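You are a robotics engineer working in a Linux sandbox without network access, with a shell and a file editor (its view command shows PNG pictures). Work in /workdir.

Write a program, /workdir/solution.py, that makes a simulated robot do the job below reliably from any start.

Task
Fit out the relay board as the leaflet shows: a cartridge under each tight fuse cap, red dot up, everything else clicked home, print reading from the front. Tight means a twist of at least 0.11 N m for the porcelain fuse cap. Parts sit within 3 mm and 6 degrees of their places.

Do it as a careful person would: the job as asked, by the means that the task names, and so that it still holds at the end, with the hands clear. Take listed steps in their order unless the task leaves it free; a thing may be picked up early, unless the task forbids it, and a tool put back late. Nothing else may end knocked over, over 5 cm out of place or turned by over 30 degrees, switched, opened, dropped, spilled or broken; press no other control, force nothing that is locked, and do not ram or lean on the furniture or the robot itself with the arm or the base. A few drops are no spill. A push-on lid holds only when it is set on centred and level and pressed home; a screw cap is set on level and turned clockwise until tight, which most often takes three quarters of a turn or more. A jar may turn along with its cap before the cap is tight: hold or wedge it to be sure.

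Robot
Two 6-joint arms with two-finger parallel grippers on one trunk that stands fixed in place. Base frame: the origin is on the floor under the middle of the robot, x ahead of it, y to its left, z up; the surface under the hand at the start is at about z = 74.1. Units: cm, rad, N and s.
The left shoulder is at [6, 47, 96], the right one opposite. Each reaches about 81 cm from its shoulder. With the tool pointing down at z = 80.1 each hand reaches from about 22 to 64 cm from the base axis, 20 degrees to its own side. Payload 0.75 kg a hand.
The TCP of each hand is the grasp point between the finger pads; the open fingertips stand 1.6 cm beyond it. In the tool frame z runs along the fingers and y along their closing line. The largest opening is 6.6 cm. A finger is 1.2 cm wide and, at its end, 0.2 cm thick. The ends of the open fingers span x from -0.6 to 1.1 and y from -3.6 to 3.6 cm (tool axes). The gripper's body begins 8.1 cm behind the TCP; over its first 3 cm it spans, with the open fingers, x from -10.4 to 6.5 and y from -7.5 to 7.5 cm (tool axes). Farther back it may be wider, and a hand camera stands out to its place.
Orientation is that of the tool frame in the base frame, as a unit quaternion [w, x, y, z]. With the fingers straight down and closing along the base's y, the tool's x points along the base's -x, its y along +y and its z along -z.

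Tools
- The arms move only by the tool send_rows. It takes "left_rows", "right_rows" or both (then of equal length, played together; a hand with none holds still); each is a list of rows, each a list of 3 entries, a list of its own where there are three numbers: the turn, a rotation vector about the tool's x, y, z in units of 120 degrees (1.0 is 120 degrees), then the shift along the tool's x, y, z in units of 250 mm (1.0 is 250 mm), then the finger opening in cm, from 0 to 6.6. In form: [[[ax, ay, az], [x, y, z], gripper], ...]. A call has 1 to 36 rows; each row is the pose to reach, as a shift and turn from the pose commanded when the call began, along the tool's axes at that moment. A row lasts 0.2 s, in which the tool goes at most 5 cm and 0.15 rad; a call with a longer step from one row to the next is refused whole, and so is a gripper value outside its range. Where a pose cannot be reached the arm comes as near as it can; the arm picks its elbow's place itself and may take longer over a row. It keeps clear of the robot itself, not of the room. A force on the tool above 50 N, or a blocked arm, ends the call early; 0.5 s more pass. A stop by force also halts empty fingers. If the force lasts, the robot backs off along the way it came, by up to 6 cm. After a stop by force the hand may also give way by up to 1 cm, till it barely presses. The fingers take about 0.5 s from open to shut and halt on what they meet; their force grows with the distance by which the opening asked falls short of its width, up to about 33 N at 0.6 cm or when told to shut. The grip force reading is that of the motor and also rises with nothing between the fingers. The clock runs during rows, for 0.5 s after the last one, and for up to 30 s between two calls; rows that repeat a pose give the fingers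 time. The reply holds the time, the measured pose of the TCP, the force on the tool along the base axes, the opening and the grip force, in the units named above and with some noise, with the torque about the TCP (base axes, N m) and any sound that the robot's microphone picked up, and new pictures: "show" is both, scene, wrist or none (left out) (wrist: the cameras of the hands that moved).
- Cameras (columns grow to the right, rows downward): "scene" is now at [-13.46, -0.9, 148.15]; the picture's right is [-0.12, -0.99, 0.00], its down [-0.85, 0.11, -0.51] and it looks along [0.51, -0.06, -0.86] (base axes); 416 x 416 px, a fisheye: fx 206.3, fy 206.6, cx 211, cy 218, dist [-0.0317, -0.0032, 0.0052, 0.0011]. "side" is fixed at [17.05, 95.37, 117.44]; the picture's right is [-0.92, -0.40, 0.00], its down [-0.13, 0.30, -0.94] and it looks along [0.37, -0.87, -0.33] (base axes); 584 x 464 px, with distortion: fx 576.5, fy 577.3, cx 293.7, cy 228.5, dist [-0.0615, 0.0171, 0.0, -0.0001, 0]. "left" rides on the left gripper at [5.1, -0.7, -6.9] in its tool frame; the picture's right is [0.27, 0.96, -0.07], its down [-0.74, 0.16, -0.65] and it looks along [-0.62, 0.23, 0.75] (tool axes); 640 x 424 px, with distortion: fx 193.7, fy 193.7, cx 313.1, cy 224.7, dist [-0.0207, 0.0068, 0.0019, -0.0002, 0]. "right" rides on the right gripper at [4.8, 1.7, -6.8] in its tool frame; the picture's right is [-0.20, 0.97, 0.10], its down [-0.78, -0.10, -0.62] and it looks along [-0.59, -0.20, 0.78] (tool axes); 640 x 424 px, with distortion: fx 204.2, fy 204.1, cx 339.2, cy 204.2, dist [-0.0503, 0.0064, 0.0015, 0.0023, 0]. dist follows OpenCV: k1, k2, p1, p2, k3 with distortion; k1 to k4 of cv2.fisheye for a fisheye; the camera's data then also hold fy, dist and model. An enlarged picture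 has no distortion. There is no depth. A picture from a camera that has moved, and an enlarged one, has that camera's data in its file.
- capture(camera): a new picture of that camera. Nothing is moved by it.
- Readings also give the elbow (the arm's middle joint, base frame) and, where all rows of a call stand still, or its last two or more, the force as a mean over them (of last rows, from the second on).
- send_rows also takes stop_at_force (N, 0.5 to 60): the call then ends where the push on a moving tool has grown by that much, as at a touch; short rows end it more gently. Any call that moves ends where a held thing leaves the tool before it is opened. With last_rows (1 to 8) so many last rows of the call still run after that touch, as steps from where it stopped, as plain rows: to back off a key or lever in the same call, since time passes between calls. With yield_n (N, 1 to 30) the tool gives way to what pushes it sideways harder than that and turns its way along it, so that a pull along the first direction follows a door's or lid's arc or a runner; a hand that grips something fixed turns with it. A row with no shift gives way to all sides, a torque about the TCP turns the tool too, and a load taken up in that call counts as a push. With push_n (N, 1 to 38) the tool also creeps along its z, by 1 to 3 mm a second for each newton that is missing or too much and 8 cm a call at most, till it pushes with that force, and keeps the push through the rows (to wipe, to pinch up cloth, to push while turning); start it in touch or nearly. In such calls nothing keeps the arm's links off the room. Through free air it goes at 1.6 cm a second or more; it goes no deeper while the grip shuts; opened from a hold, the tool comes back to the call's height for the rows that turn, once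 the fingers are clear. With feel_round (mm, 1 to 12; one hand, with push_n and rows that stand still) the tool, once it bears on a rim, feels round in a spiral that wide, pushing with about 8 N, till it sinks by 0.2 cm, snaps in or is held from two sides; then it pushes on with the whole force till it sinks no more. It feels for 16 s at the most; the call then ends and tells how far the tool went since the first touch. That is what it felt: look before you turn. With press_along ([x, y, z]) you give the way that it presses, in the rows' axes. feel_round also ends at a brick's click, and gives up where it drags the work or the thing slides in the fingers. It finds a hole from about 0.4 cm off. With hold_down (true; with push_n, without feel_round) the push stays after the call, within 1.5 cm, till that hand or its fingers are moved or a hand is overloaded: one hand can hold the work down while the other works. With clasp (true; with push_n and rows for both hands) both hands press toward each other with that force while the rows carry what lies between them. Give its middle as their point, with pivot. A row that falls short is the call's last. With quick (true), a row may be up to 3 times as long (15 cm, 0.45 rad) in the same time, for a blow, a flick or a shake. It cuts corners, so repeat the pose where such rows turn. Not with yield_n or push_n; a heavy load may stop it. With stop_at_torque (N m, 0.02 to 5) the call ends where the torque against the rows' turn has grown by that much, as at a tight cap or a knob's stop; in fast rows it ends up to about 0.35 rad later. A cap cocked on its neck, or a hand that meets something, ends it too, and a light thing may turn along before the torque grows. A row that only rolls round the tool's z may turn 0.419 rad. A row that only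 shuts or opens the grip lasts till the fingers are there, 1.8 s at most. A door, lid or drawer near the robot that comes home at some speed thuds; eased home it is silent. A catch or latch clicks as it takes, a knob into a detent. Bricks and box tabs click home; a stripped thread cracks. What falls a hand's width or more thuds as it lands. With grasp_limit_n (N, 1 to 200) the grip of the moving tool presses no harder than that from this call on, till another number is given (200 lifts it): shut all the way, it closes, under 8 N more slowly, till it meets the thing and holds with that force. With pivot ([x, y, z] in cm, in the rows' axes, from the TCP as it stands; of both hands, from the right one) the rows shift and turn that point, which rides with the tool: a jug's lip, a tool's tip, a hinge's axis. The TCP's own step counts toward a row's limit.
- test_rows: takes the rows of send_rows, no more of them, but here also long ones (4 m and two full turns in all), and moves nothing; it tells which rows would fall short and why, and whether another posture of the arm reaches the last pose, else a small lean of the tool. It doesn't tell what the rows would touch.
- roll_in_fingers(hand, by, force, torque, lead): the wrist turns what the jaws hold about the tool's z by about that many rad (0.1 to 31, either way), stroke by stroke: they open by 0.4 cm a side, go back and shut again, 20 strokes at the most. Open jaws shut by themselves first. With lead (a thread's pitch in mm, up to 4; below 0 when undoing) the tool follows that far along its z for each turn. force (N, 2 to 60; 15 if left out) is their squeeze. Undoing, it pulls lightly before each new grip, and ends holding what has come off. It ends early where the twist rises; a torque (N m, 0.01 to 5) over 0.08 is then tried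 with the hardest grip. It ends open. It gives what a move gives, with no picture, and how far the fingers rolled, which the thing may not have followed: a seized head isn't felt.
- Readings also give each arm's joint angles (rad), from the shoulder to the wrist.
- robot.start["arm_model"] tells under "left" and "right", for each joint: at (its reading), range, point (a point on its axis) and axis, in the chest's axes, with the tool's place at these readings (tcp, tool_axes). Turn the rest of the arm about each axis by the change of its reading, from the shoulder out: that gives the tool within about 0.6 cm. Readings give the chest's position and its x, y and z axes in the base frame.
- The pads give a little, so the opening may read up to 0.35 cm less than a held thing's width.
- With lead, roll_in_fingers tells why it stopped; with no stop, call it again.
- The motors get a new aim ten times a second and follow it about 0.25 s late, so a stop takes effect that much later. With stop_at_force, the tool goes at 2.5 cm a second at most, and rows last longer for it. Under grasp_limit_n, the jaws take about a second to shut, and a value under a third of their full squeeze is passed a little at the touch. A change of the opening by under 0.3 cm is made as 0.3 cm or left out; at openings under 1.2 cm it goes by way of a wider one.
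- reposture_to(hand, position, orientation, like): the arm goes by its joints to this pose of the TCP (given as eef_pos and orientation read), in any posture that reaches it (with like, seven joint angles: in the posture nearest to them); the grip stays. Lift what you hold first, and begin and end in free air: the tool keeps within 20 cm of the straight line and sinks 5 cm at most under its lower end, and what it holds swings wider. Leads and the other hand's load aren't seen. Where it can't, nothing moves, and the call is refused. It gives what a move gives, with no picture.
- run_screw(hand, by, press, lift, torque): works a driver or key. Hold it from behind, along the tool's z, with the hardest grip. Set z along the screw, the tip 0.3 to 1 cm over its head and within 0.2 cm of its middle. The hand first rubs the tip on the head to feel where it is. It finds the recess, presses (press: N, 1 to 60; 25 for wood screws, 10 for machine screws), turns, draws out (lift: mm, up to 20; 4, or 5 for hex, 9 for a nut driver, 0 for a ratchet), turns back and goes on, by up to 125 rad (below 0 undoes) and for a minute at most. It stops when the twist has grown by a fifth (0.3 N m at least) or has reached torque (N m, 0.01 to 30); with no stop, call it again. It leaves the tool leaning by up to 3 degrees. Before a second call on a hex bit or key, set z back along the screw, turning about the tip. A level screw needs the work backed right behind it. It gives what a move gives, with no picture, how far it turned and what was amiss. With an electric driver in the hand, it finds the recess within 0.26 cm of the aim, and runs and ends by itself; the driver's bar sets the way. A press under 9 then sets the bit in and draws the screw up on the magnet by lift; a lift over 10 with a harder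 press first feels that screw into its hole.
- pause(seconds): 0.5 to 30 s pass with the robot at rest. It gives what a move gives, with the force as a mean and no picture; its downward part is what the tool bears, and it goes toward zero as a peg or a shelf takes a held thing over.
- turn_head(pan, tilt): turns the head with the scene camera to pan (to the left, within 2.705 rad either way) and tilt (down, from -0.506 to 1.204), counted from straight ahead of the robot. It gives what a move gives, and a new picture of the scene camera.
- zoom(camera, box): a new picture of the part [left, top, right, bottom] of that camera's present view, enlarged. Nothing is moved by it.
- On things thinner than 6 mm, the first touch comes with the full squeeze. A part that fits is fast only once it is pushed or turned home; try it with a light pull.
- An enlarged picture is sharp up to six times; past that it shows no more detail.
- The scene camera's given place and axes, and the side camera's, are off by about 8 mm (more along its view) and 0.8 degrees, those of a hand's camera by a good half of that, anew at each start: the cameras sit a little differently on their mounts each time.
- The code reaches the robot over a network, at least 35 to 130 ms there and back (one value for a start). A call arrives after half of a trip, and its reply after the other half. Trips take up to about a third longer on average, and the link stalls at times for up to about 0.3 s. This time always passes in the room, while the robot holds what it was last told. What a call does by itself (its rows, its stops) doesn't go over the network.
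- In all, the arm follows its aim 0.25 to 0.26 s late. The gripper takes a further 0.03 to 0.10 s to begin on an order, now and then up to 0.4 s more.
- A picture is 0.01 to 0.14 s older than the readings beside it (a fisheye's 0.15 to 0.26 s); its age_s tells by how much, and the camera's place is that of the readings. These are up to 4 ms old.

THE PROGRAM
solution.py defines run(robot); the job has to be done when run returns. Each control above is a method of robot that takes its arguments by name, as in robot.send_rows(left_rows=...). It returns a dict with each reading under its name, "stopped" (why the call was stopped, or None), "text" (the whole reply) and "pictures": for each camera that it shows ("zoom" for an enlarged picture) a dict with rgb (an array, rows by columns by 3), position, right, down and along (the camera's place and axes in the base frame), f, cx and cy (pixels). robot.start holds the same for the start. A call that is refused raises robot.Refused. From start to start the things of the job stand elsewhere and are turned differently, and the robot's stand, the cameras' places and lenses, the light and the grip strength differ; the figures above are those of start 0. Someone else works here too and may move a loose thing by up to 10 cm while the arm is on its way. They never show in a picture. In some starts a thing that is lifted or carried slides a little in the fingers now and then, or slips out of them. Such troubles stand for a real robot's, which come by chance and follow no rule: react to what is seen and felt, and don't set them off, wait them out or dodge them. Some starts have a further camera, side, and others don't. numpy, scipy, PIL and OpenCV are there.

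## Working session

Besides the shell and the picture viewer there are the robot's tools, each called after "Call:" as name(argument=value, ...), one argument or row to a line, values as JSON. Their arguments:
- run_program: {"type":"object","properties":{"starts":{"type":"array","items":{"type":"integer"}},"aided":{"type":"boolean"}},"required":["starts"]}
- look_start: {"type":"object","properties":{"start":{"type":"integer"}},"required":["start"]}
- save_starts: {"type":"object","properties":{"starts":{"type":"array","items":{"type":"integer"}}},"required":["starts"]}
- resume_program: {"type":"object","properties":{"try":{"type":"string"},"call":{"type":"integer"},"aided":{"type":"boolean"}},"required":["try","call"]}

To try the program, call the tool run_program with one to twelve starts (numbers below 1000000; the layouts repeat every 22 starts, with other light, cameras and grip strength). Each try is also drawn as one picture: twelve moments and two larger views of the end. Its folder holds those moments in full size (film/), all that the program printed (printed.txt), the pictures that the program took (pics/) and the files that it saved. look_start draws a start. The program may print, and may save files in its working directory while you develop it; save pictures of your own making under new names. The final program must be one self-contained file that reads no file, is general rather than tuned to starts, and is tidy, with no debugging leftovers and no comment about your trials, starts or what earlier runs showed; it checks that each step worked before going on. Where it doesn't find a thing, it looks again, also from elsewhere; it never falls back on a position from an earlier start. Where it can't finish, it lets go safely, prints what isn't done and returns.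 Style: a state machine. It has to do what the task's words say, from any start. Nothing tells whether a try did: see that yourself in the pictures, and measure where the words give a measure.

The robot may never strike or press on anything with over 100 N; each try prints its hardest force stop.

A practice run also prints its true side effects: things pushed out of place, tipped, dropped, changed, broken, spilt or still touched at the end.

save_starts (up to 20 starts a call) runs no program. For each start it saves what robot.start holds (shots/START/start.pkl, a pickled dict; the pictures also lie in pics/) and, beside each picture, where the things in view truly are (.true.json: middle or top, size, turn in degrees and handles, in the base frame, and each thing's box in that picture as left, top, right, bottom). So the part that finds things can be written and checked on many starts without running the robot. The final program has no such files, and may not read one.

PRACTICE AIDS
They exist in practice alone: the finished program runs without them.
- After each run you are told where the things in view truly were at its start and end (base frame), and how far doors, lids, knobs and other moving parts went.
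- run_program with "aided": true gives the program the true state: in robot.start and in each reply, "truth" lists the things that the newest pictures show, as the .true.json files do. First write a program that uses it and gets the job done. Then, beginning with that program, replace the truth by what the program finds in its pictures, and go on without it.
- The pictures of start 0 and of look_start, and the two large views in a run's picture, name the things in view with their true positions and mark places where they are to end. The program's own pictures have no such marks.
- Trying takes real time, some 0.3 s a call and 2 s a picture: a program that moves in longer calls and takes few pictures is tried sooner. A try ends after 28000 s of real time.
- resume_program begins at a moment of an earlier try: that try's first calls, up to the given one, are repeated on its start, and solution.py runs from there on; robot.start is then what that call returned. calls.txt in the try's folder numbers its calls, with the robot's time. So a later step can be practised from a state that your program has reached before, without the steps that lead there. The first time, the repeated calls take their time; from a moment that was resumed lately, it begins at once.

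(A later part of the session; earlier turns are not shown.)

```bash
cd /workdir && cat > dev/aim.py <<'E'
LIMIT=3000
_res2=restore
def restore(j,*a):
    r=_res2(j,*a)
    for arm in j.arms: arm.read(j.robot.start);arm.opening=arm.width;arm.find_aim()
    return j.choose
E
python dev/build.py dev/dbg.py dev/aim.py 037_start59:832
```

```text
(no output)
```

Call:
resume_program(
  try="036_start59",
  call=838,
)

```text
start 59: the program ran to its end; ended at 2347 s after 290 calls; force stops 0; side effects: none; picture: runs/038_start59/film.png
truly, at the start (base frame, cm): fuse cartridge middle [52.9, 31.8, 76.6], turned -87.0 degrees; fuse cartridge middle [53.7, 36.6, 76.6], turned -92.0 degrees; fuse cartridge middle [64.4, 39.4, 76.6], turned -129.0 degrees; porcelain fuse cap middle [65.8, 33.7, 76.2], turned -89.0 degrees; porcelain fuse cap middle [59.5, 35.5, 76.2], turned -33.0 degrees; porcelain fuse cap middle [57.1, 50.7, 76.2], turned 10.0 degrees; blue plug-in relay middle [35.1, 27.4, 76.2], turned -65.0 degrees; orange plug-in relay middle [39.1, 32.0, 76.2], turned -94.0 degrees; orange plug-in relay middle [44.2, -14.0, 76.2], turned 131.0 degrees; blue plug-in relay middle [44.2, 32.7, 76.2], turned -114.0 degrees; plug-in timer middle [31.4, 20.0, 77.4], turned 64.0 degrees; plug-in timer middle [31.6, -14.7, 77.4], turned -115.0 degrees; auxiliary contact block middle [51.1, -13.6, 76.0], turned -65.0 degrees; green terminal block middle [45.3, 46.2, 75.7], turned 88.0 degrees; orange terminal block middle [25.9, 38.0, 75.7], turned 109.0 degrees; duct cover middle [59.3, -18.7, 74.8], turned -96.0 degrees
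truly, at the end (base frame, cm): fuse cartridge middle [57.7, 17.9, 78.6], turned -110.0 degrees; fuse cartridge middle [58.3, 12.2, 78.6], turned 168.0 degrees; fuse cartridge middle [57.0, 23.6, 78.6], turned 162.0 degrees; porcelain fuse cap middle [57.0, 23.6, 79.6], turned -54.0 degrees; porcelain fuse cap middle [58.3, 12.1, 79.6], turned -28.0 degrees; porcelain fuse cap middle [57.7, 17.9, 79.6], turned 44.0 degrees; blue plug-in relay middle [48.9, 22.7, 78.3], turned -84.0 degrees; orange plug-in relay middle [49.5, 17.6, 78.3], turned -84.0 degrees; orange plug-in relay middle [50.1, 12.4, 78.3], turned -84.0 degrees; blue plug-in relay middle [50.6, 7.3, 78.3], turned -84.0 degrees; plug-in timer middle [59.6, -0.7, 79.6], turned -84.0 degrees; plug-in timer middle [51.6, -1.6, 79.6], turned -84.0 degrees; auxiliary contact block middle [59.0, 6.0, 83.1], turned -84.0 degrees; green terminal block middle [39.9, 16.9, 77.2], turned -84.0 degrees; orange terminal block middle [41.4, 2.6, 77.2], turned -84.0 degrees; duct cover middle [43.7, 16.8, 77.8], turned -84.0 degrees
The relay board is fitted out.
```

```bash
cd /workdir && grep -v "push\|bring\|sound\|choose" runs/038_start59/log.txt | cut -c1-150 | head -90
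```

```text
   #1 capture: taken
   #2 capture: taken
#847 t1592 r1153 inspect duct cover drag right cost 29.16 tilt 48 [ 66.96 -10.45]
  seen 1.03 [-12.5 -5.3 0.0 0.0 -0.0 1.7] lean 0
#850 t1605 r1160 look_again
  ident 0.85 duct cover [ 66.96 -10.45  74.75] [70.6  -8.61 75.86] lean 1
  seen 0.24 [0.3 0.1 2.0 0.2 0.3 0.4] sure, lean 0
#855 t1622 r1199 survey
 missing [('duct cover', 1)]
#866 t1656 r1228 search
  ident 1.56 duct cover [ 64.59 -14.8   75.72] [ 63.25 -15.36  75.64] lean 83
#871 t1682 r1278 inspect duct cover tip right cost 9.45 tilt 0 [ 63.78 -15.38]
  seen 1.32 [-0.3 0.4 -0.6 0.0 0.2 0.0] sure, lean 83
#873 t1715 r1293 take
#883 t1726 r1299 carry
  hold [-0.4 4.1 -0.1 -0.0 -0.0 -3.3] 0.03 0.24 w 0.78 1.09
#885 t1734 r1307 set_down
  hold [0.0 0.2 -0.1 -0.0 -0.1 -0.0] 0.11 0.17 w 0.78 1.09
#891 t1742 r1315 release
#894 t1747 r1317 survey
 missing [('duct cover', 1)]
#906 t1757 r1337 search
  ident 1.46 duct cover [ 32.38 -24.44  75.72] [ 32.35 -24.32  75.52] lean 86
  ident 1.04 duct cover [54.68  3.11 78.42] [49.89  6.25 82.38] lean 73
  ident 0.23 duct cover [56.81 48.69 75.72] [53.27 51.71 79.1 ] lean 76
#921 t1873 r1512 inspect duct cover tip right cost 8.02 tilt -0 [ 32.34 -24.85]
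  seen 1.35 [0.0 0.4 -2.0 -0.7 -0.1 -0.0] sure, lean 85
#925 t1919 r1539 take
#937 t1932 r1546 carry
  hold [-0.6 5.2 -0.2 -0.0 -0.2 0.9] 0.10 0.47 w 0.59 1.08
#939 t1936 r1552 set_down
  hold [-0.0 -0.0 0.1 0.0 0.1 -0.0] 0.41 0.50 w 0.59 1.08
#943 t1943 r1559 release
#946 t1949 r1562 survey
 missing [('duct cover', 1)]
#958 t1959 r1584 search
  ident 1.27 duct cover [31.6   2.27 75.72] [32.13  2.24 74.71] lean 179
  ident 1.10 duct cover [54.67  3.11 78.42] [53.82  5.32 79.23] lean 81
  ident 0.15 duct cover [56.84 48.73 75.72] [53.86 48.38 75.25] lean 169
#974 t2082 r1763 inspect duct cover stage left cost 10.98 tilt 5 [32.13  2.24]
  seen 0.87 [0.8 0.7 -0.4 0.3 0.2 -0.1] sure, lean 180
#976 t2118 r1785 take
#981 t2125 r1789 carry
  hold [0.3 0.3 -0.2 0.1 -0.1 0.0] 0.41 0.45 w 2.86 2.94
#983 t2130 r1796 set_down
  hold [0.1 0.1 0.3 0.1 0.0 0.1] 0.44 0.49 w 2.86 2.94
#989 t2140 r1805 release
#992 t2145 r1809 inspect duct cover tip right cost 14.49 tilt 35 [32.  6.]
  seen 1.32 [0.8 0.2 0.0 -0.0 0.0 0.0] lean 180
#995 t2158 r1817 take
#1001 t2166 r1822 carry
  hold [0.0 -0.3 -0.4 -0.3 -0.1 -0.7] 0.51 0.43 w 2.86 2.94
#1004 t2178 r1832 set_down
  hold [0.1 -0.2 -0.3 0.0 -0.1 0.0] 0.54 0.45 w 2.86 2.94
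#1008 t2182 r1836 release
#1011 t2188 r1840 survey
 missing []
#1022 t2196 r1853 inspect duct cover fit left cost 2.05 tilt 15 [29.89  3.48]
  seen 1.44 [-0.7 1.0 -0.0 -0.0 0.0 0.1] lean 0
#1024 t2208 r1859 take
#1031 t2217 r1864 carry
  hold [3.1 0.7 -1.7 -0.0 -0.5 -0.4] 0.60 0.76 w 2.88 2.94
#1033 t2221 r1868 align
  hold [-0.0 0.1 -0.4 -0.0 0.0 0.0] 0.70 0.71 w 2.88 2.94
  board [0.7 0.2 -0.3 -0.3 -0.3 0.0] 0.69
#1050 t2234 r1881 insert
#1052 t2237 r1883 fasten
#1052 t2237 r1883 press
   #1056 send_rows: heard: snap
#1058 t2247 r1894 release
#1063 t2254 r1897 verify
  board [0.9 0.1 -0.3 -0.2 -0.0 0.1] 0.72
  VERDICT duct cover ok [-0.03  0.17 -0.69  0.01 -0.61 -0.72] 0.75 True
#1065 t2254 r1899 inspect green terminal block fit left cost 1.41 tilt 0 [45.73 45.83]
  seen 1.68 [3.2 0.5 0.0 -0.0 -0.0 0.3] lean 0
#1067 t2259 r1903 take
#1073 t2268 r1907 carry
  hold [0.1 -0.3 -0.1 -0.2 0.0 0.0] 0.84 0.84 w 3.78 3.85
#1076 t2278 r1915 align
  hold [-0.1 0.5 -0.1 -0.1 -0.0 0.0] 0.88 0.89 w 3.78 3.85
  board [-0.3 -0.4 -0.2 -0.1 -0.1 0.0] 0.75
#1080 t2281 r1919 insert
#1081 t2282 r1920 fasten
#1081 t2282 r1920 press
   #1084 send_rows: heard: snap
#1086 t2291 r1927 release
#1089 t2296 r1930 verify
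  board [-0.0 -0.6 -0.8 -0.1 -0.2 0.0] 0.86
  VERDICT green terminal block ok [ 0.09  0.17  0.67 -0.05  0.07  0.2 ] 0.89 True
#1091 t2296 r1931 inspect orange terminal block fit left cost 1.32 tilt 10 [26.44 37.79]
```

```bash
cd /workdir && for r in runs/02[5-9]_*; do [ -f $r/log.txt ] && grep -B30 "SETBACK the hand" $r/log.txt | awk -v r=${r#runs/} '/inspect/{i=$5" "$6" "$7" "$8} /^#/{s=$1" "$4} /SETBACK the hand/{print r, i, s}'; done | cut -c1-100 | tail -30; for s in 57 65 66 67 68; do echo "-- $s"; python - <<E
import re
L=[l.split() for l in open('runs/036_start$s/calls.txt')]
L=[l for l in L if l[0].isdigit()]
run=0
for i,l in enumerate(L):
    if l[3]=='reposture_to' and i>10: print(l[0],l[1],end='; ')
print()
E
done
```

```text
025_start23 green terminal block fit #1035 take
025_start23 green terminal block fit #1073 take
025_start23 green terminal block fit #1111 take
025_start23 green terminal block fit #1149 take
025_start23 green terminal block fit #1187 take
025_start23 green terminal block fit #1255 take
025_start23 green terminal block fit #1295 take
025_start23 green terminal block fit #1335 take
025_start23 green terminal block fit #1373 take
025_start23 green terminal block fit #1432 take
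026_start25 duct cover fit left #1643 align
026_start25 duct cover fit left #1702 align
026_start25 duct cover fit left #1746 release
026_start25 duct cover fit left #1802 align
026_start25 duct cover fit left #1877 align
026_start25 duct cover fit left #1907 release
026_start33 blue relay fit left #786 release
026_start33 duct cover fit left #1341 align
026_start33 duct cover fit left #1631 align
027_start14 contact block fit right #382 take
027_start15 duct cover stage right #244 set_down
029_start50 fuse cap fit left #438 align
029_start54 blue relay stage left #871 take
029_start54 duct cover fit left #1067 align
029_start54 duct cover fit left #1331 align
029_start54 duct cover fit left #1414 align
-- 57
695 1383.3; 
-- 65
136 207.6; 
-- 66
132 213.0; 948 1656.3; 1003 1777.7; 
-- 67
193 282.9; 316 540.5; 702 1299.7; 763 1397.5; 
-- 68
863 1472.1; 
```

```bash
cd /workdir && cat > tmp/q3.py <<'E'
import sys;sys.path.insert(0,'/workdir/dev')
from lib import *
S,j=job_at('038_start59',974)
b=j.bench;p=b.loose(b.kinds[6])[0]
print(p.place)
for x,y,yaw in [(30,-22,0),(28,-22,0),(27,-24,5),(32,-24,0),(27,-18,0),(30,-22,45),(30,-22,90),(30,25,0),(45,-20,0),(55,-20,90),(50,35,30)]:
    t=time.time()
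    p.place=S.pose((x,y,b.table),(0,0,yaw*S.DEG))@p.kind.rests()[-1]
    m=S.plan_move(b,j.arms,p,j.seat)
    print((x,y,yaw),None if m is None else (m.purpose,m.grasp.arm.name,round(m.cost,1),m.goal[:3,3],round(S.lean_of(m.goal)/S.DEG)),round(time.time()-t))
E
python tmp/q3.py
```

```text
[[ 1.    0.01 -0.01 32.13]
 [ 0.01 -1.   -0.    2.24]
 [-0.01  0.   -1.   75.24]
 [ 0.    0.    0.    1.  ]]
(30, -22, 0) ('tip', 'right', np.float64(14.0), array([29.78,  3.85, 80.56]), 70) 1
(28, -22, 0) ('tip', 'right', np.float64(14.0), array([29.78,  3.85, 80.56]), 70) 1
(27, -24, 5) ('tip', 'right', np.float64(14.0), array([29.78,  3.85, 80.56]), 70) 1
(32, -24, 0) ('tip', 'right', np.float64(14.0), array([29.78,  3.85, 80.56]), 70) 1
(27, -18, 0) ('tip', 'right', np.float64(14.0), array([29.78,  3.85, 80.56]), 70) 1
(30, -22, 45) ('tip', 'right', np.float64(14.0), array([29.78,  3.85, 80.56]), 70) 1
(30, -22, 90) ('tip', 'right', np.float64(14.0), array([29.78,  3.85, 80.56]), 70) 1
(30, 25, 0) ('tip', 'left', np.float64(20.1), array([27.56, 30.  , 80.56]), 70) 1
(45, -20, 0) ('tip', 'right', np.float64(14.2), array([29.78,  3.85, 80.56]), 70) 1
(55, -20, 90) ('tip', 'right', np.float64(14.0), array([29.78,  3.85, 80.56]), 70) 1
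(50, 35, 30) ('tip', 'left', np.float64(14.0), array([28.15, 21.78, 80.56]), 70) 1
```

```bash
cd /workdir && sed 's/return j.choose/return j.survey/' dev/aim.py > dev/aim2.py && python dev/build.py dev/dbg.py dev/aim2.py 037_start59:832
```

```text
(no output)
```

Call:
resume_program(
  try="036_start59",
  call=901,
)

```text
start 59: the program ran to its end; ended at 2282 s after 185 calls; force stops 0; side effects: none; picture: runs/039_start59/film.png
truly, at the start (base frame, cm): fuse cartridge middle [52.9, 31.8, 76.6], turned -87.0 degrees; fuse cartridge middle [53.7, 36.6, 76.6], turned -92.0 degrees; fuse cartridge middle [64.4, 39.4, 76.6], turned -129.0 degrees; porcelain fuse cap middle [65.8, 33.7, 76.2], turned -89.0 degrees; porcelain fuse cap middle [59.5, 35.5, 76.2], turned -33.0 degrees; porcelain fuse cap middle [57.1, 50.7, 76.2], turned 10.0 degrees; blue plug-in relay middle [35.1, 27.4, 76.2], turned -65.0 degrees; orange plug-in relay middle [39.1, 32.0, 76.2], turned -94.0 degrees; orange plug-in relay middle [44.2, -14.0, 76.2], turned 131.0 degrees; blue plug-in relay middle [44.2, 32.7, 76.2], turned -114.0 degrees; plug-in timer middle [31.4, 20.0, 77.4], turned 64.0 degrees; plug-in timer middle [31.6, -14.7, 77.4], turned -115.0 degrees; auxiliary contact block middle [51.1, -13.6, 76.0], turned -65.0 degrees; green terminal block middle [45.3, 46.2, 75.7], turned 88.0 degrees; orange terminal block middle [25.9, 38.0, 75.7], turned 109.0 degrees; duct cover middle [59.3, -18.7, 74.8], turned -96.0 degrees
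truly, at the end (base frame, cm): porcelain fuse cap middle [57.0, 23.6, 79.6], turned -54.0 degrees; porcelain fuse cap middle [58.3, 12.1, 79.6], turned -28.0 degrees; porcelain fuse cap middle [57.7, 17.9, 79.6], turned 44.0 degrees; blue plug-in relay middle [48.9, 22.7, 78.3], turned -84.0 degrees; orange plug-in relay middle [49.5, 17.6, 78.3], turned -84.0 degrees; orange plug-in relay middle [50.1, 12.4, 78.3], turned -84.0 degrees; blue plug-in relay middle [50.6, 7.3, 78.3], turned -84.0 degrees; plug-in timer middle [59.6, -0.7, 79.6], turned -84.0 degrees; plug-in timer middle [51.6, -1.6, 79.6], turned -84.0 degrees; auxiliary contact block middle [59.0, 6.0, 83.1], turned -84.0 degrees; green terminal block middle [39.9, 16.9, 77.2], turned -84.0 degrees; orange terminal block middle [41.4, 2.6, 77.2], turned -84.0 degrees; duct cover middle [43.7, 16.8, 77.8], turned -84.0 degrees; duct cover middle [45.3, 2.5, 77.8], turned -84.0 degrees; link plug middle [37.1, 53.6, 76.8], turned -97.0 degrees; link plug middle [41.2, 55.1, 76.8], turned -84.0 degrees
The relay board is fitted out.
```

```bash
cd /workdir && grep -v "push\|bring\|sound\|choose\|hold\|board" runs/039_start59/log.txt | cut -c1-150 | head -36
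```

```text
   #1 capture: taken
   #2 capture: taken
#837 t1914 r166 survey
 missing [('duct cover', 1)]
#847 t1914 r182 search
  ident 1.06 duct cover [54.66  3.16 78.42] [53.99  3.89 79.29] lean 82
  ident 1.32 duct cover [ 31.49 -24.55  75.72] [ 32.42 -25.1   74.63] lean 177
  ident 0.21 duct cover [56.84 48.73 75.72] [53.57 51.62 79.02] lean 75
#861 t2025 r355 inspect duct cover tip right cost 17.20 tilt 30 [ 32.42 -25.13]
  seen 1.24 [-0.3 -0.9 0.2 -0.2 -0.0 0.1] sure, lean 177
#864 t2066 r381 take
#869 t2073 r386 carry
#872 t2083 r398 set_down
#876 t2090 r406 release
#879 t2095 r408 survey
 missing []
#890 t2102 r422 inspect duct cover fit left cost 1.79 tilt 15 [30.23  3.11]
  seen 1.52 [-0.2 1.0 -0.0 -0.0 0.0 -0.0] lean 0
#892 t2115 r428 take
#899 t2124 r434 carry
#901 t2127 r438 align
#915 t2138 r450 insert
#917 t2141 r452 fasten
#917 t2141 r452 press
#920 t2146 r457 align
#928 t2154 r467 insert
#930 t2156 r469 fasten
#930 t2156 r469 press
   #934 send_rows: heard: snap
#936 t2167 r481 release
#939 t2173 r485 verify
  VERDICT duct cover ok [-0.02  0.13 -0.78 -0.02 -0.79 -0.67] 0.71 True
#941 t2173 r487 inspect green terminal block fit left cost 1.41 tilt 0 [45.73 45.83]
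  seen 1.71 [3.1 0.6 0.0 0.0 -0.0 0.4] lean 0
#943 t2178 r491 take
#949 t2186 r495 carry
```

```bash
cd /workdir && cat > tmp/q4.py <<'E'
import sys;sys.path.insert(0,'/workdir/dev')
from lib import *
S=module();ims=[]
for run,ns in (('039_start59',[1]),('038_start59',[1,2])):
    D=[d for d in snaps(run,S) if hasattr(d,'found')]
    for n in ns:
        d=D[n];b=bench_of(d,S);sh=b.kinds[6].shape;P=d.found[1]
        for v in d.get()[1:]:
            near=v.towards(S.apply(P,sh.middle),26,8.3)
            ims.append(overlay(S,near,[(sh,P)],1))
mont(ims,3)
E
python tmp/q4.py
```

```text
(no output)
```

View /workdir/tmp/m.png

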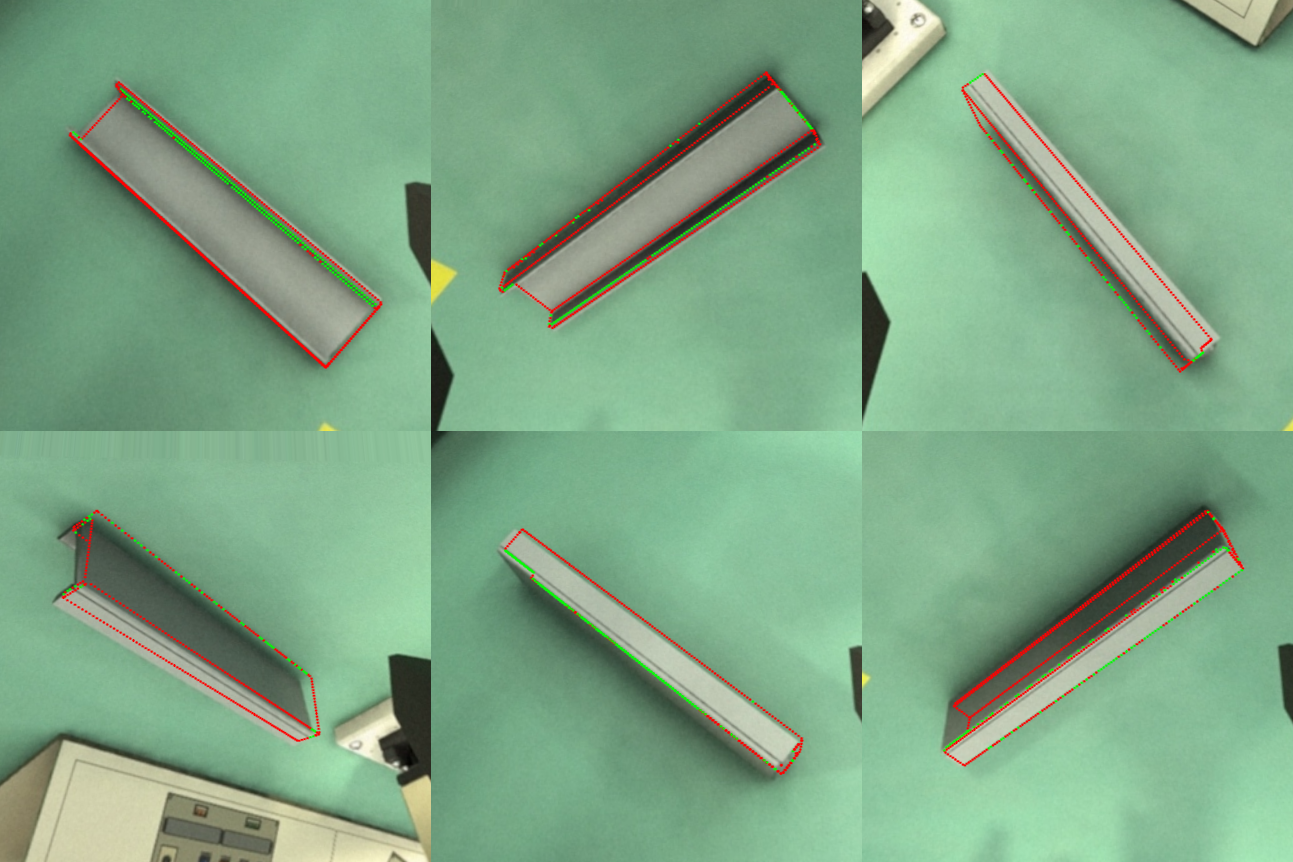

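```bash
cd /workdir && nproc && cat > tmp/q5.py <<'E'
import sys;sys.path.insert(0,'/workdir/dev')
from lib import *
from multiprocessing import Pool
S,j=job_at('039_start59',861)
b=j.bench;p=b.loose(b.kinds[6])[0];P0=p.place.copy();sh=p.kind.shape
print('lowest',S.apply(P0,sh.points)[:,2].min()-b.table)
def f(a):
    dz,rx,ry=a
    p.place=S.shift(z=dz)@sh.turned(P0,x=rx*S.DEG,y=ry*S.DEG)
    m=S.plan_move(b,j.arms,p,j.seat)
    return a,None if m is None else (m.purpose,round(float(m.cost),1))
with Pool(4) as P:
    for r in P.map(f,[(0,0,0),(-.1,0,0),(-.2,0,0),(-.3,0,0),(-.4,0,0),(0,5,0),(0,-5,0),(0,-10,0),(0,10,0),(0,0,3),(-.1,5,0),(-.1,-5,0)]): print(r)
E
python tmp/q5.py
cat > tmp/q6.py <<'E'
import sys;sys.path.insert(0,'/workdir/dev')
from lib import *
S,j=job_at('039_start59',847)
b=j.bench;k=b.kinds[6];arm=j.arms[1]
d=[d for d in snaps('039_start59',S) if hasattr(d,'found')][1]
def hv(n):
    v=S.View.of(load(f'runs/036_start59/pics/{n}_zoom.png'),arm.mat_colour)
    from scipy.optimize import least_squares
    T=v.camera@S.inv(arm.told_eye)
    return v
V=d.get()
from multiprocessing import Pool
def f(ns):
    vs=[V[0]]
    for n,ref in zip(ns,(1,2)):
        v=hv(n);g=REF[ref];v.camera=V[ref].camera@S.inv(g)@v.camera;vs.append(v)
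    r=S._id(vs,k,d.points,[S.TRUNK,*b.scene()],b.table)
    p=S.Part(k,r[1]);b.parts.append(p);m=S.plan_move(b,j.arms,p,k.seats[1]);b.parts.pop()
    return ns,r[0],p.middle,S.lean_of(r[1])/S.DEG,m and (m.purpose,m.cost)
fs=sorted(glob.glob('runs/039_start59/pics/*zoom.png'))
C=[S.camera_pose(load(x)) for x in fs]
REF={i:min(C,key=lambda c:np.linalg.norm((c-V[i].camera)/(.1,.1,.1,1))) for i in (1,2)}
with Pool(3) as P:
    for r in P.map(f,[(975,977),(992,995),(1008,1010)]): print(r)
E
python tmp/q6.py
```

```text
2
lowest -0.2460750003579335
((0, 0, 0), ('tip', 17.2))
((-0.1, 0, 0), ('stage', 11.6))
((-0.2, 0, 0), ('stage', 12.0))
((-0.3, 0, 0), None)
((-0.4, 0, 0), None)
((0, 5, 0), ('tip', 17.5))
((0, -5, 0), ('tip', 15.7))
((0, -10, 0), ('tip', 17.4))
((0, 10, 0), ('tip', 18.2))
((0, 0, 3), ('stage', 11.6))
((-0.1, 5, 0), ('stage', 11.7))
((-0.1, -5, 0), ('stage', 11.5))
((975, 977), np.float64(1.3235070040442811), array([ 32.39, -25.11,  74.72]), np.float64(179.38020311069317), ('tip', np.float64(14.42514221299797)))
((992, 995), np.float64(1.373071976243251), array([ 32.75, -24.95,  74.38]), np.float64(177.9348862978351), ('stage', np.float64(12.231433330505023)))
((1008, 1010), np.float64(1.3680145037225175), array([ 32.29, -24.91,  74.37]), np.float64(177.60486145960806), ('stage', np.float64(12.244403210678616)))
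```

```bash
cd /workdir && grep -n -A4 "^FINGER =\|^PAD =" src/*.py | cut -c1-170; cat > tmp/q7.py <<'E'
import sys;sys.path.insert(0,'/workdir/dev')
from lib import *
S=module()
for run,ns in (('038_start59',[1,2,5]),('039_start59',[1])):
    D=[d for d in snaps(run,S) if hasattr(d,'found')]
    for n in ns:
        d=D[n];b=bench_of(d,S);sh=b.kinds[6].shape;P=d.found[1];V=d.get();o=[S.TRUNK,*b.scene()]
        F=S.pose(2*sh.middle,(np.pi,0,0))
        print(run,n,round(d.found[0],2),[round(float(S.confirm(V,sh,P@F@S.shift(x),o)[0]),2) for x in (-.75,0,.75)])
E
python tmp/q7.py
```

```text
src/c_models.py:175:PAD = np.array([0.25, 0, 0.7])
src/c_models.py-176-# Sections of a finger in the tool's axes, the gripper being shut: z, least and greatest x, least and greatest y.
src/c_models.py:177:FINGER = [(-8.1, -2.0, 1.9, 0.9, 2.7), (-5.9, -2.5, 2.3, 0.78, 2.7), (-4.9, -2.5, 2.7, 0.65, 2.6),
src/c_models.py-178-          (-3.64, -2.036, 1.862, 0.515, 2.51), (1.6, -0.168, 0.833, 0.0, 0.169)]
src/c_models.py-179-
src/c_models.py-180-
src/c_models.py-181-def fingers_shape(opening):
038_start59 1 1.56 [1.17, 1.21, 1.17]
038_start59 2 1.46 [1.43, 1.48, 1.4]
038_start59 5 1.27 [1.19, 1.15, 1.17]
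039_start59 1 1.32 [1.33, 1.32, 1.32]
```

```bash
cd /workdir && cat > tmp/q8.py <<'E'
import sys;sys.path.insert(0,'/workdir/dev')
from lib import *
S,j=job_at('038_start59',871);print('lean planned',S.lean_of(j.move.goal)/S.DEG,j.move.goal[2,:3])
ims=[]
for run,n,i in (('039_start59',1,1),('039_start59',1,2),('038_start59',5,2)):
    d=[d for d in snaps(run,S) if hasattr(d,'found')][n];b=bench_of(d,S);sh=b.kinds[6].shape;P=d.found[1];v=d.get()[i]
    near=v.towards(S.apply(P,sh.middle),26,8.3)
    Q,s=S.fit_edges([near],sh,P,P,S.spread(.4,3),(),(10,5,3));print(s,S.to_vector(S.inv(P)@Q))
    ims.append((near.rgb,S.Drawing(near,[(sh,Q)]).rgb))
mont([a for a,_ in ims]+[a for _,a in ims],3)
E
python tmp/q8.py; grep -n "GREY =\|GREY,.*=" src/*.py | head -2
```

```text
lean planned 59.99999999999999 [0.   0.87 0.5 ]
0.7351778656126482 [-0.09 -0.06  0.38  0.01 -0.07 -0.  ]
0.7842639593908629 [-0.11  0.12 -0.61 -0.06 -0.04 -0.02]
0.9510309278350515 [ 0.05 -0.01 -0.2  -0.01  0.01 -0.  ]
src/c_models.py:8:BLACK, SLATE, GREY, STEEL = (58, 60, 60), (88, 92, 98), (165, 175, 188), (200, 205, 205)
```

View /workdir/tmp/m.png

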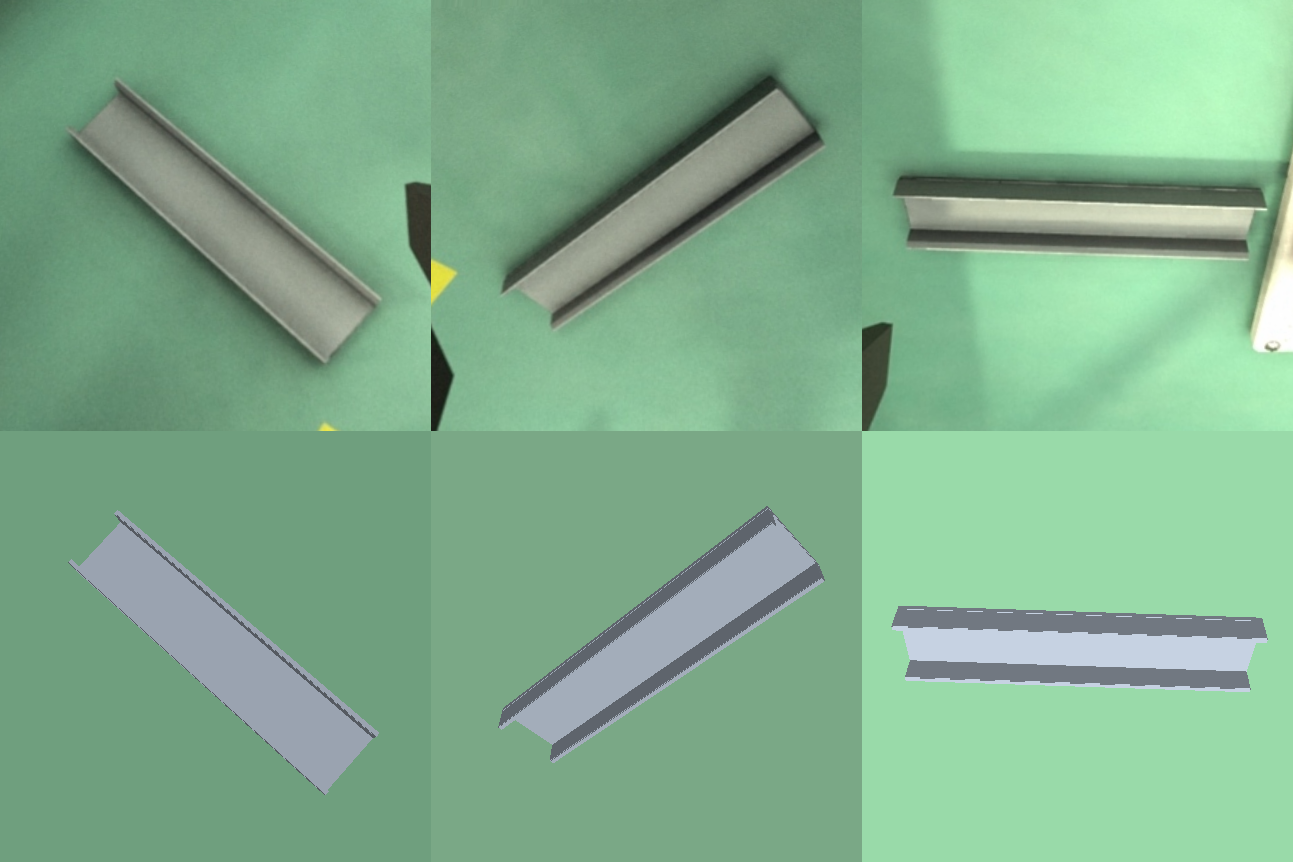

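```bash
cd /workdir && cat > tmp/q9.py <<'E'
import sys;sys.path.insert(0,'/workdir/dev')
from lib import *
S=module()
def merit(views,shape,place,others,density=16):
    tot=[]
    for view in views:
        near=view.towards(S.apply(place,shape.middle),density,shape.radius+1.5)
        fit,share=S.fit_edges([near],shape,place,place,S.spread(0.3,2,shape.level(place)),others,(8,5,3))
        tot.append((share,S.locate(view,shape,fit,0.3,[0],others,density)[0][0]))
    return np.mean(tot,0)
for run in sorted(glob.glob('runs/0[23]*')):
    if not os.path.exists(run+'/snap.pkl') or 'ident' not in open(run+'/log.txt').read() or not re.search('ident 1.[2-9]\d duct',open(run+'/log.txt').read()): continue
    for d in snaps(run[5:],S):
        if not hasattr(d,'found') or d.kind!=6 or d.found[0]<1.25: continue
        b=bench_of(d,S);sh=b.kinds[6].shape;P=d.found[1];V=d.get()[1:];o=[S.TRUNK,*b.scene()]
        if not V: continue
        F=S.pose(2*sh.middle,(np.pi,0,0))
        print(run[5:],d.n,round(d.found[0],2),'lean %.0f'%(S.lean_of(P)/S.DEG),S.apply(P,sh.middle)-[0,0,b.table],merit(V,sh,P,o),merit(V,sh,P@F,o))
E
python tmp/q9.py 2>&1 | cut -c1-130 | tail -32
```

```text
028_start41 1265 1.58 lean 1 [32.05  0.11  0.54] [0.85 0.78] [0.59 0.62]
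028_start41 1275 1.6 lean 1 [32.05  0.09  0.56] [0.88 0.78] [0.59 0.64]
028_start41 1285 1.59 lean 1 [32.04  0.09  0.56] [0.83 0.78] [0.58 0.63]
028_start41 1295 1.6 lean 1 [32.04  0.11  0.6 ] [0.84 0.78] [0.58 0.63]
028_start41 1305 1.59 lean 1 [32.04  0.1   0.56] [0.84 0.77] [0.59 0.63]
028_start41 1315 1.59 lean 1 [32.04  0.11  0.55] [0.83 0.78] [0.57 0.63]
028_start41 1325 1.61 lean 1 [32.04  0.09  0.59] [0.85 0.78] [0.6  0.63]
028_start41 1335 1.6 lean 1 [32.04  0.11  0.59] [0.85 0.78] [0.6  0.63]
028_start41 1345 1.6 lean 1 [32.03  0.12  0.57] [0.85 0.78] [0.63 0.64]
028_start41 1355 1.59 lean 1 [32.04  0.09  0.59] [0.85 0.78] [0.62 0.64]
028_start41 1365 1.59 lean 1 [32.04  0.09  0.57] [0.84 0.78] [0.59 0.63]
028_start41 1375 1.59 lean 1 [32.03  0.11  0.57] [0.85 0.78] [0.58 0.63]
028_start41 1385 1.58 lean 1 [32.06  0.11  0.56] [0.85 0.78] [0.58 0.63]
028_start41 1395 1.6 lean 1 [32.05  0.09  0.57] [0.86 0.78] [0.59 0.64]
028_start41 1405 1.61 lean 1 [32.04  0.09  0.56] [0.85 0.78] [0.59 0.64]
028_start46 837 1.64 lean 0 [ 55.04 -24.64   0.54] [0.93 0.65] [0.7  0.47]
029_start51 1372 1.35 lean 1 [32.04 23.76  0.55] [0.93 0.74] [0.61 0.58]
033_start17 397 1.48 lean 92 [32.03 -0.14  1.6 ] [0.69 0.65] [0.75 0.68]
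033_start17 452 1.51 lean 178 [26.45 12.17  0.69] [0.74 0.7 ] [0.83 0.58]
034_start17 309 1.36 lean 174 [35.37  7.75  1.28] [0.69 0.71] [0.66 0.52]
034_start17 314 1.29 lean 67 [44.86  9.66  5.64] [0.53 0.62] [0.46 0.48]
034_start17 372 1.51 lean 175 [32.08  6.28  0.59] [0.86 0.66] [0.9  0.55]
034_start17 745 1.44 lean 158 [ 32.03 -17.75   1.15] [0.56 0.62] [0.42 0.38]
034_start17 750 1.31 lean 78 [44.04 10.13  4.1 ] [0.54 0.82] [0.46 0.53]
034_start17 793 1.44 lean 173 [ 28.25 -14.48   0.57] [0.75 0.68] [0.83 0.58]
034_start17 798 1.38 lean 68 [44.85  9.71  5.67] [0.5 0.7] [0.48 0.49]
035_start17 309 1.38 lean 174 [35.48  7.76  1.23] [0.68 0.7 ] [0.69 0.53]
035_start17 314 1.28 lean 66 [44.92  9.68  5.61] [0.51 0.61] [0.45 0.5 ]
038_start59 871 1.56 lean 83 [ 63.25 -15.36   1.42] [0.65 0.79] [0.61 0.47]
038_start59 910 1.46 lean 86 [ 32.35 -24.32   1.3 ] [0.7  0.55] [0.92 0.8 ]
038_start59 963 1.27 lean 179 [32.13  2.24  0.49] [0.73 0.59] [0.68 0.41]
039_start59 856 1.32 lean 177 [ 32.42 -25.1    0.41] [0.81 0.66] [0.78 0.47]
```

```bash
cd /workdir && cat > tmp/e1.py <<'E'
import sys;sys.path.insert(0,'/workdir/dev')
from ed import *
ed('b','''    def finish(self, scale=1.0):''','''    def both_ways(self, place):
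        """A pose of the shape, and that with its top where its foot is."""
        return [place, place @ pose(2 * self.middle, (np.pi, 0, 0))]

    def finish(self, scale=1.0):''')
ed('f','''    ways = [place, place @ pose(2 * shape.middle, (np.pi, 0, 0))]
''','''    ways = shape.both_ways(place)
''')
ed('f','''for place in leads(matches, 3) for step in steps]
    return max(matches, key=first)
''','''for place in leads(matches, 3) for step in steps]
    score, place = max(matches, key=first)
    return score, right_way_up(views[1:], shape, place, others) if kind.is_slender else place


def right_way_up(views, shape, place, others):
    """A channel's pose, turned over if need be: it takes a close comparison to tell its open side from its top."""
    def likeness(view, guess):
        near = view.towards(apply(guess, shape.middle), 16, shape.radius + 1.5)
        fit, _ = fit_edges([near], shape, guess, guess, spread(0.3, 2, shape.level(guess)), others, (8, 5, 3))
        return locate(view, shape, fit, 0.3, [0], others, 16)[0][0]

    return max(shape.both_ways(place), key=lambda guess: sum(likeness(view, guess) for view in views))
''')
ed('f','''    def things(self, without=None):''','''    def above_table(self, shape, place):
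        """A measured pose, raised if it reaches into the table."""
        return shift(z=max(self.table - 0.1 - apply(place, shape.points)[:, 2].min(), 0)) @ place

    def things(self, without=None):''')
ed('f','''    def open_seats(self, kind):''','''    def unexpected_area(self, view, point, radius, fingers):
        """On how many square cm of the mat around a point a picture shows something that is not known to be there."""
        near, hidden = close_up(view, point, 5, radius + 1, [fingers])
        spots = near.onto(near.grid(), point)
        marks = cv2.dilate(self.bare_map.off_mat().astype(np.float32), np.ones((5, 5)))
        bare = ~hidden & ~covered(near, [fingers, *self.clutter, *self.scene()])
        bare &= (norm(spots - point, axis=2) < radius) & (sample(marks, self.bare_map.pixels(spots)) < 0.5)
        return cv2.morphologyEx((near.off_mat() & bare).view(np.uint8), cv2.MORPH_OPEN, np.ones((4, 4))).sum() / 5 ** 2

    def open_seats(self, kind):''')
ed('h','''        has_stayed = expected and any(''','''        place = bench.above_table(kind.shape, place)
        has_stayed = expected and any(''')
ed('g','''            edge = part.kind.shape.high * np.cross(axis, (0, 0, 1))
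            move = move_to(spot @ pose(edge, lean * DEG * np.array(axis)) @ pose(-edge), part, picks, obstacles)
            yield dataclasses.replace(move, cost=move.cost + sequel + lean * norm(edge) / 60, purpose="tip")
''','''            edge = part.kind.shape.high * np.cross(axis, (0, 0, 1))
            if lean * DEG < np.arctan2(norm(edge), part.kind.shape.high[2]):
                move = move_to(spot @ pose(edge, lean * DEG * np.array(axis)) @ pose(-edge), part, picks, obstacles)
                yield dataclasses.replace(move, cost=move.cost + sequel + lean * norm(edge) / 60, purpose="tip")
''')
ed('g','''    return [Grasp(arm, pose(shape.middle, (0, 0, roll * DEG)) @ turn(x=side * np.pi / 2) @ pose(-PAD - (0, 0, 0.3)),
                  shape.high[2], 3.0) for arm, roll, side in itertools.product(arms, range(0, 360, 15), (-1, 1))]''','''    shape, pads = kind.shape, PAD + (0, 0, 0.8 if kind.is_slender else 0.3)
    return [Grasp(arm, pose(shape.middle, (0, 0, roll * DEG)) @ turn(x=side * np.pi / 2) @ pose(-pads), shape.high[2], 3)
            for arm, roll, side in itertools.product(arms, range(0, 360, 15), (-1, 1))]''')
ed('g','def end_grasps(shape, arms):','def end_grasps(kind, arms):')
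ed('g','end_grasps(kind.shape, arms)','end_grasps(kind, arms)')
E
python tmp/e1.py; cat > tmp/q10.py <<'E'
import sys;sys.path.insert(0,'/workdir/dev')
from lib import *
from multiprocessing import Pool
def f(run):
    S,j=job_at(run,10**6);st=pickle.load(open(f'runs/{run}/states.pkl','rb'));D=[d for d in snaps(run,S) if hasattr(d,'view')];out=[]
    for n in sorted(st):
        if n<0 or pickle.loads(st[n])['state']!='inspect': continue
        S.restore(j,st[n],st[-1]);b=j.bench;d=next((d for d in D if d.n>n),None)
        if d is None or np.linalg.norm((d.tool-j.move.start)[:3,3])>9: continue
        v=d.get();pt=np.r_[S.apply(j.move.start,S.PAD)[:2],b.table]
        a=b.unexpected_area(v,pt,j.move.grasp.width/2+2.5,(S.fingers_shape(d.width),d.tool))
        out.append((a,run,n,j.move.part.kind.name,overlay(S,v,b.things(),.5) if a>.5 else None))
    return out
runs=[r[5:] for r in sorted(glob.glob('runs/02[89]_*'))+glob.glob('runs/037*')]
with Pool(2) as P: R=sum(P.map(f,runs),[])
R.sort(key=lambda r:-r[0]);print(len(R))
for r in R[:18]: print(r[:4])
ims=[r[4] for r in R[:12] if r[4] is not None]
if ims: mont(ims,4)
S,j=job_at('037_start59',776);b=j.bench;d=next(d for d in snaps('037_start59',S) if d.n>776);v=d.get();v.rgb=load('runs/036_start59/pics/835_zoom.png')['rgb'].astype(np.float32)
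print('true case',b.unexpected_area(v,np.r_[S.apply(j.move.start,S.PAD)[:2],b.table],j.move.grasp.width/2+2.5,(S.fingers_shape(d.width),d.tool)))
E
time python tmp/q10.py
```

```text
695
(np.float64(9.6), '029_start51', 119, 'fuse cartridge')
(np.float64(7.72), '029_start56', 110, 'fuse cartridge')
(np.float64(6.28), '029_start56', 472, 'fuse cap')
(np.float64(4.0), '029_start56', 843, 'timer')
(np.float64(3.4), '029_start48', 114, 'fuse cartridge')
(np.float64(3.28), '029_start55', 74, 'fuse cartridge')
(np.float64(2.88), '029_start52', 955, 'duct cover')
(np.float64(2.72), '028_start45', 684, 'orange relay')
(np.float64(1.36), '029_start48', 1219, 'orange terminal block')
(np.float64(0.92), '029_start51', 1865, 'green terminal block')
(np.float64(0.0), '028_start35', 52, 'fuse cartridge')
(np.float64(0.0), '028_start35', 86, 'fuse cartridge')
(np.float64(0.0), '028_start35', 127, 'fuse cartridge')
(np.float64(0.0), '028_start35', 160, 'fuse cap')
(np.float64(0.0), '028_start35', 259, 'fuse cap')
(np.float64(0.0), '028_start35', 342, 'fuse cap')
(np.float64(0.0), '028_start35', 445, 'contact block')
(np.float64(0.0), '028_start35', 465, 'contact block')
true case 2.2
real	0m35.443s
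user	1m5.647s
sys	0m1.027s
```

View /workdir/tmp/m.png

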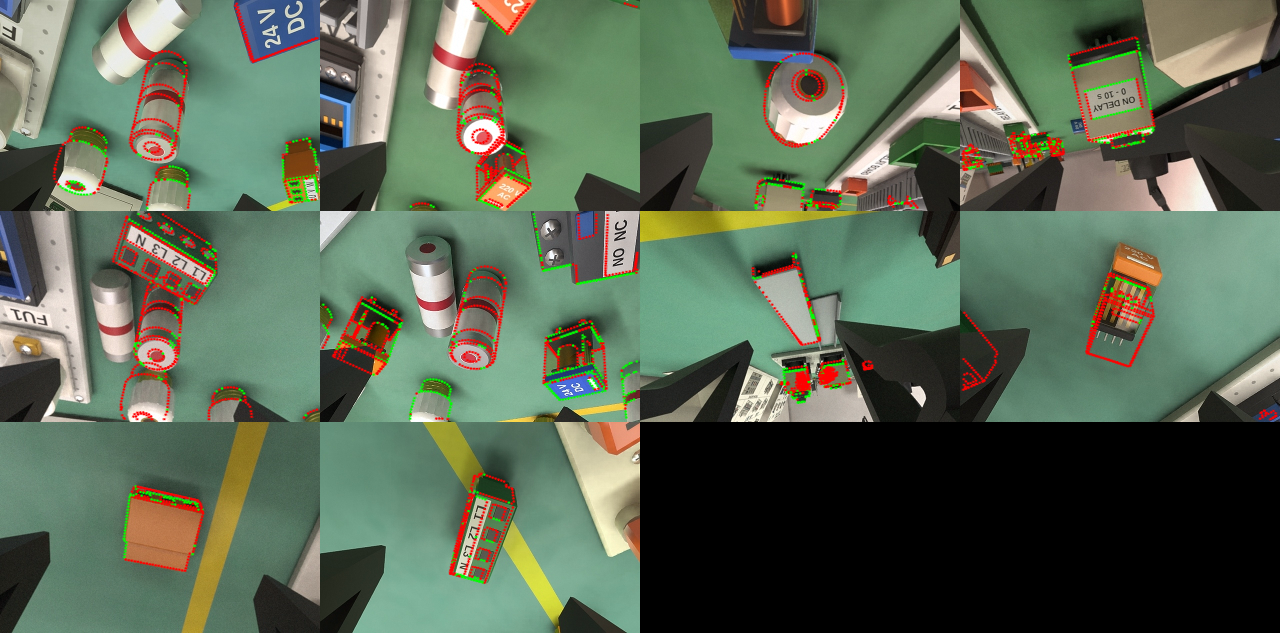

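```bash
cd /workdir && sed -i 's/width\/2+2.5/width\/2+4/g' tmp/q10.py && python tmp/q10.py | tr -d '\n' | sed 's/np.float64//g;s/_start/\//g' | cut -c1-1100; cat > tmp/e2.py <<'E'
import sys;sys.path.insert(0,'/workdir/dev')
from ed import *
ed('h','''        self.correction, self.tries, self.is_fast = np.eye(4), 0, False
''','''        self.correction, self.tries, self.is_fast, self.has_rechecked = np.eye(4), 0, False, False
''')
ed('h','''        """Looks at the part from just before it: it may not be where it was."""''','''        """Looks at the part from just before it: it may not be where it was, or have got a neighbour."""''')
ed('h','''        is_as_planned, part.place = part.is_near(place), place
        return self.choose if not is_as_planned else self.drag if self.move.purpose == "drag" else self.take
''','''        is_as_planned, part.place = part.is_near(place), self.bench.above_table(shape, place)
        if not is_as_planned:
            return self.choose
        spot, radius = np.r_[apply(self.move.start, PAD)[:2], self.bench.table], self.move.grasp.width / 2 + 4
        if not self.has_rechecked and self.bench.unexpected_area(view, spot, radius, arm.fingers()) > 1.5:
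            self.has_rechecked = True
            return self.survey
        self.has_rechecked = False
        return self.drag if self.move.purpose == "drag" else self.take
''')
E
python tmp/e2.py; echo; awk 'length>120{print FILENAME": "FNR}' src/[abd-h]*.py; python dev/build.py dev/dbg.py dev/aim.py 037_start59:776
```

```text
695((10.56), '029/51', 119, 'fuse cartridge')((9.08), '029/56', 843, 'timer')((8.08), '029/56', 110, 'fuse cartridge')((6.56), '029/55', 74, 'fuse cartridge')((6.4), '029/48', 114, 'fuse cartridge')((6.28), '029/56', 472, 'fuse cap')((5.96), '029/52', 955, 'duct cover')((4.4), '029/56', 740, 'contact block')((3.84), '029/48', 175, 'fuse cartridge')((2.76), '029/52', 1022, 'green terminal block')((2.72), '028/45', 684, 'orange relay')((1.68), '029/48', 1082, 'duct cover')((1.6), '029/48', 1055, 'duct cover')((1.36), '029/48', 1219, 'orange terminal block')((1.12), '029/49', 937, 'orange terminal block')((1.08), '029/51', 1865, 'green terminal block')((0.0), '028/35', 52, 'fuse cartridge')((0.0), '028/35', 86, 'fuse cartridge')true case 10.72

src/g_plan.py: 96
```

Call:
resume_program(
  try="036_start59",
  call=772,
)

```text
start 59: the program ran to its end; ended at 1790 s after 202 calls; force stops 0; side effects: none; picture: runs/040_start59/film.png
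truly, at the start (base frame, cm): fuse cartridge middle [52.9, 31.8, 76.6], turned -87.0 degrees; fuse cartridge middle [53.7, 36.6, 76.6], turned -92.0 degrees; fuse cartridge middle [64.4, 39.4, 76.6], turned -129.0 degrees; porcelain fuse cap middle [65.8, 33.7, 76.2], turned -89.0 degrees; porcelain fuse cap middle [59.5, 35.5, 76.2], turned -33.0 degrees; porcelain fuse cap middle [57.1, 50.7, 76.2], turned 10.0 degrees; blue plug-in relay middle [35.1, 27.4, 76.2], turned -65.0 degrees; orange plug-in relay middle [39.1, 32.0, 76.2], turned -94.0 degrees; orange plug-in relay middle [44.2, -14.0, 76.2], turned 131.0 degrees; blue plug-in relay middle [44.2, 32.7, 76.2], turned -114.0 degrees; plug-in timer middle [31.4, 20.0, 77.4], turned 64.0 degrees; plug-in timer middle [31.6, -14.7, 77.4], turned -115.0 degrees; auxiliary contact block middle [51.1, -13.6, 76.0], turned -65.0 degrees; green terminal block middle [45.3, 46.2, 75.7], turned 88.0 degrees; orange terminal block middle [25.9, 38.0, 75.7], turned 109.0 degrees; duct cover middle [59.3, -18.7, 74.8], turned -96.0 degrees
truly, at the end (base frame, cm): fuse cartridge middle [57.7, 17.9, 78.6], turned -110.0 degrees; fuse cartridge middle [58.3, 12.2, 78.6], turned 168.0 degrees; fuse cartridge middle [57.0, 23.6, 78.6], turned 162.0 degrees; porcelain fuse cap middle [57.0, 23.6, 79.6], turned -54.0 degrees; porcelain fuse cap middle [58.3, 12.1, 79.6], turned -28.0 degrees; porcelain fuse cap middle [57.7, 17.9, 79.6], turned 44.0 degrees; blue plug-in relay middle [48.9, 22.7, 78.3], turned -84.0 degrees; orange plug-in relay middle [49.5, 17.6, 78.3], turned -84.0 degrees; orange plug-in relay middle [50.1, 12.4, 78.3], turned -84.0 degrees; blue plug-in relay middle [50.6, 7.3, 78.3], turned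 -84.0 degrees; plug-in timer middle [59.6, -0.7, 79.6], turned -84.0 degrees; plug-in timer middle [51.6, -1.6, 79.6], turned -84.0 degrees; auxiliary contact block middle [59.0, 6.0, 83.1], turned -84.0 degrees; green terminal block middle [39.9, 16.9, 77.2], turned -84.0 degrees; orange terminal block middle [41.4, 2.6, 77.2], turned -84.0 degrees; duct cover middle [43.7, 16.8, 77.8], turned 96.0 degrees
The relay board is fitted out.
```

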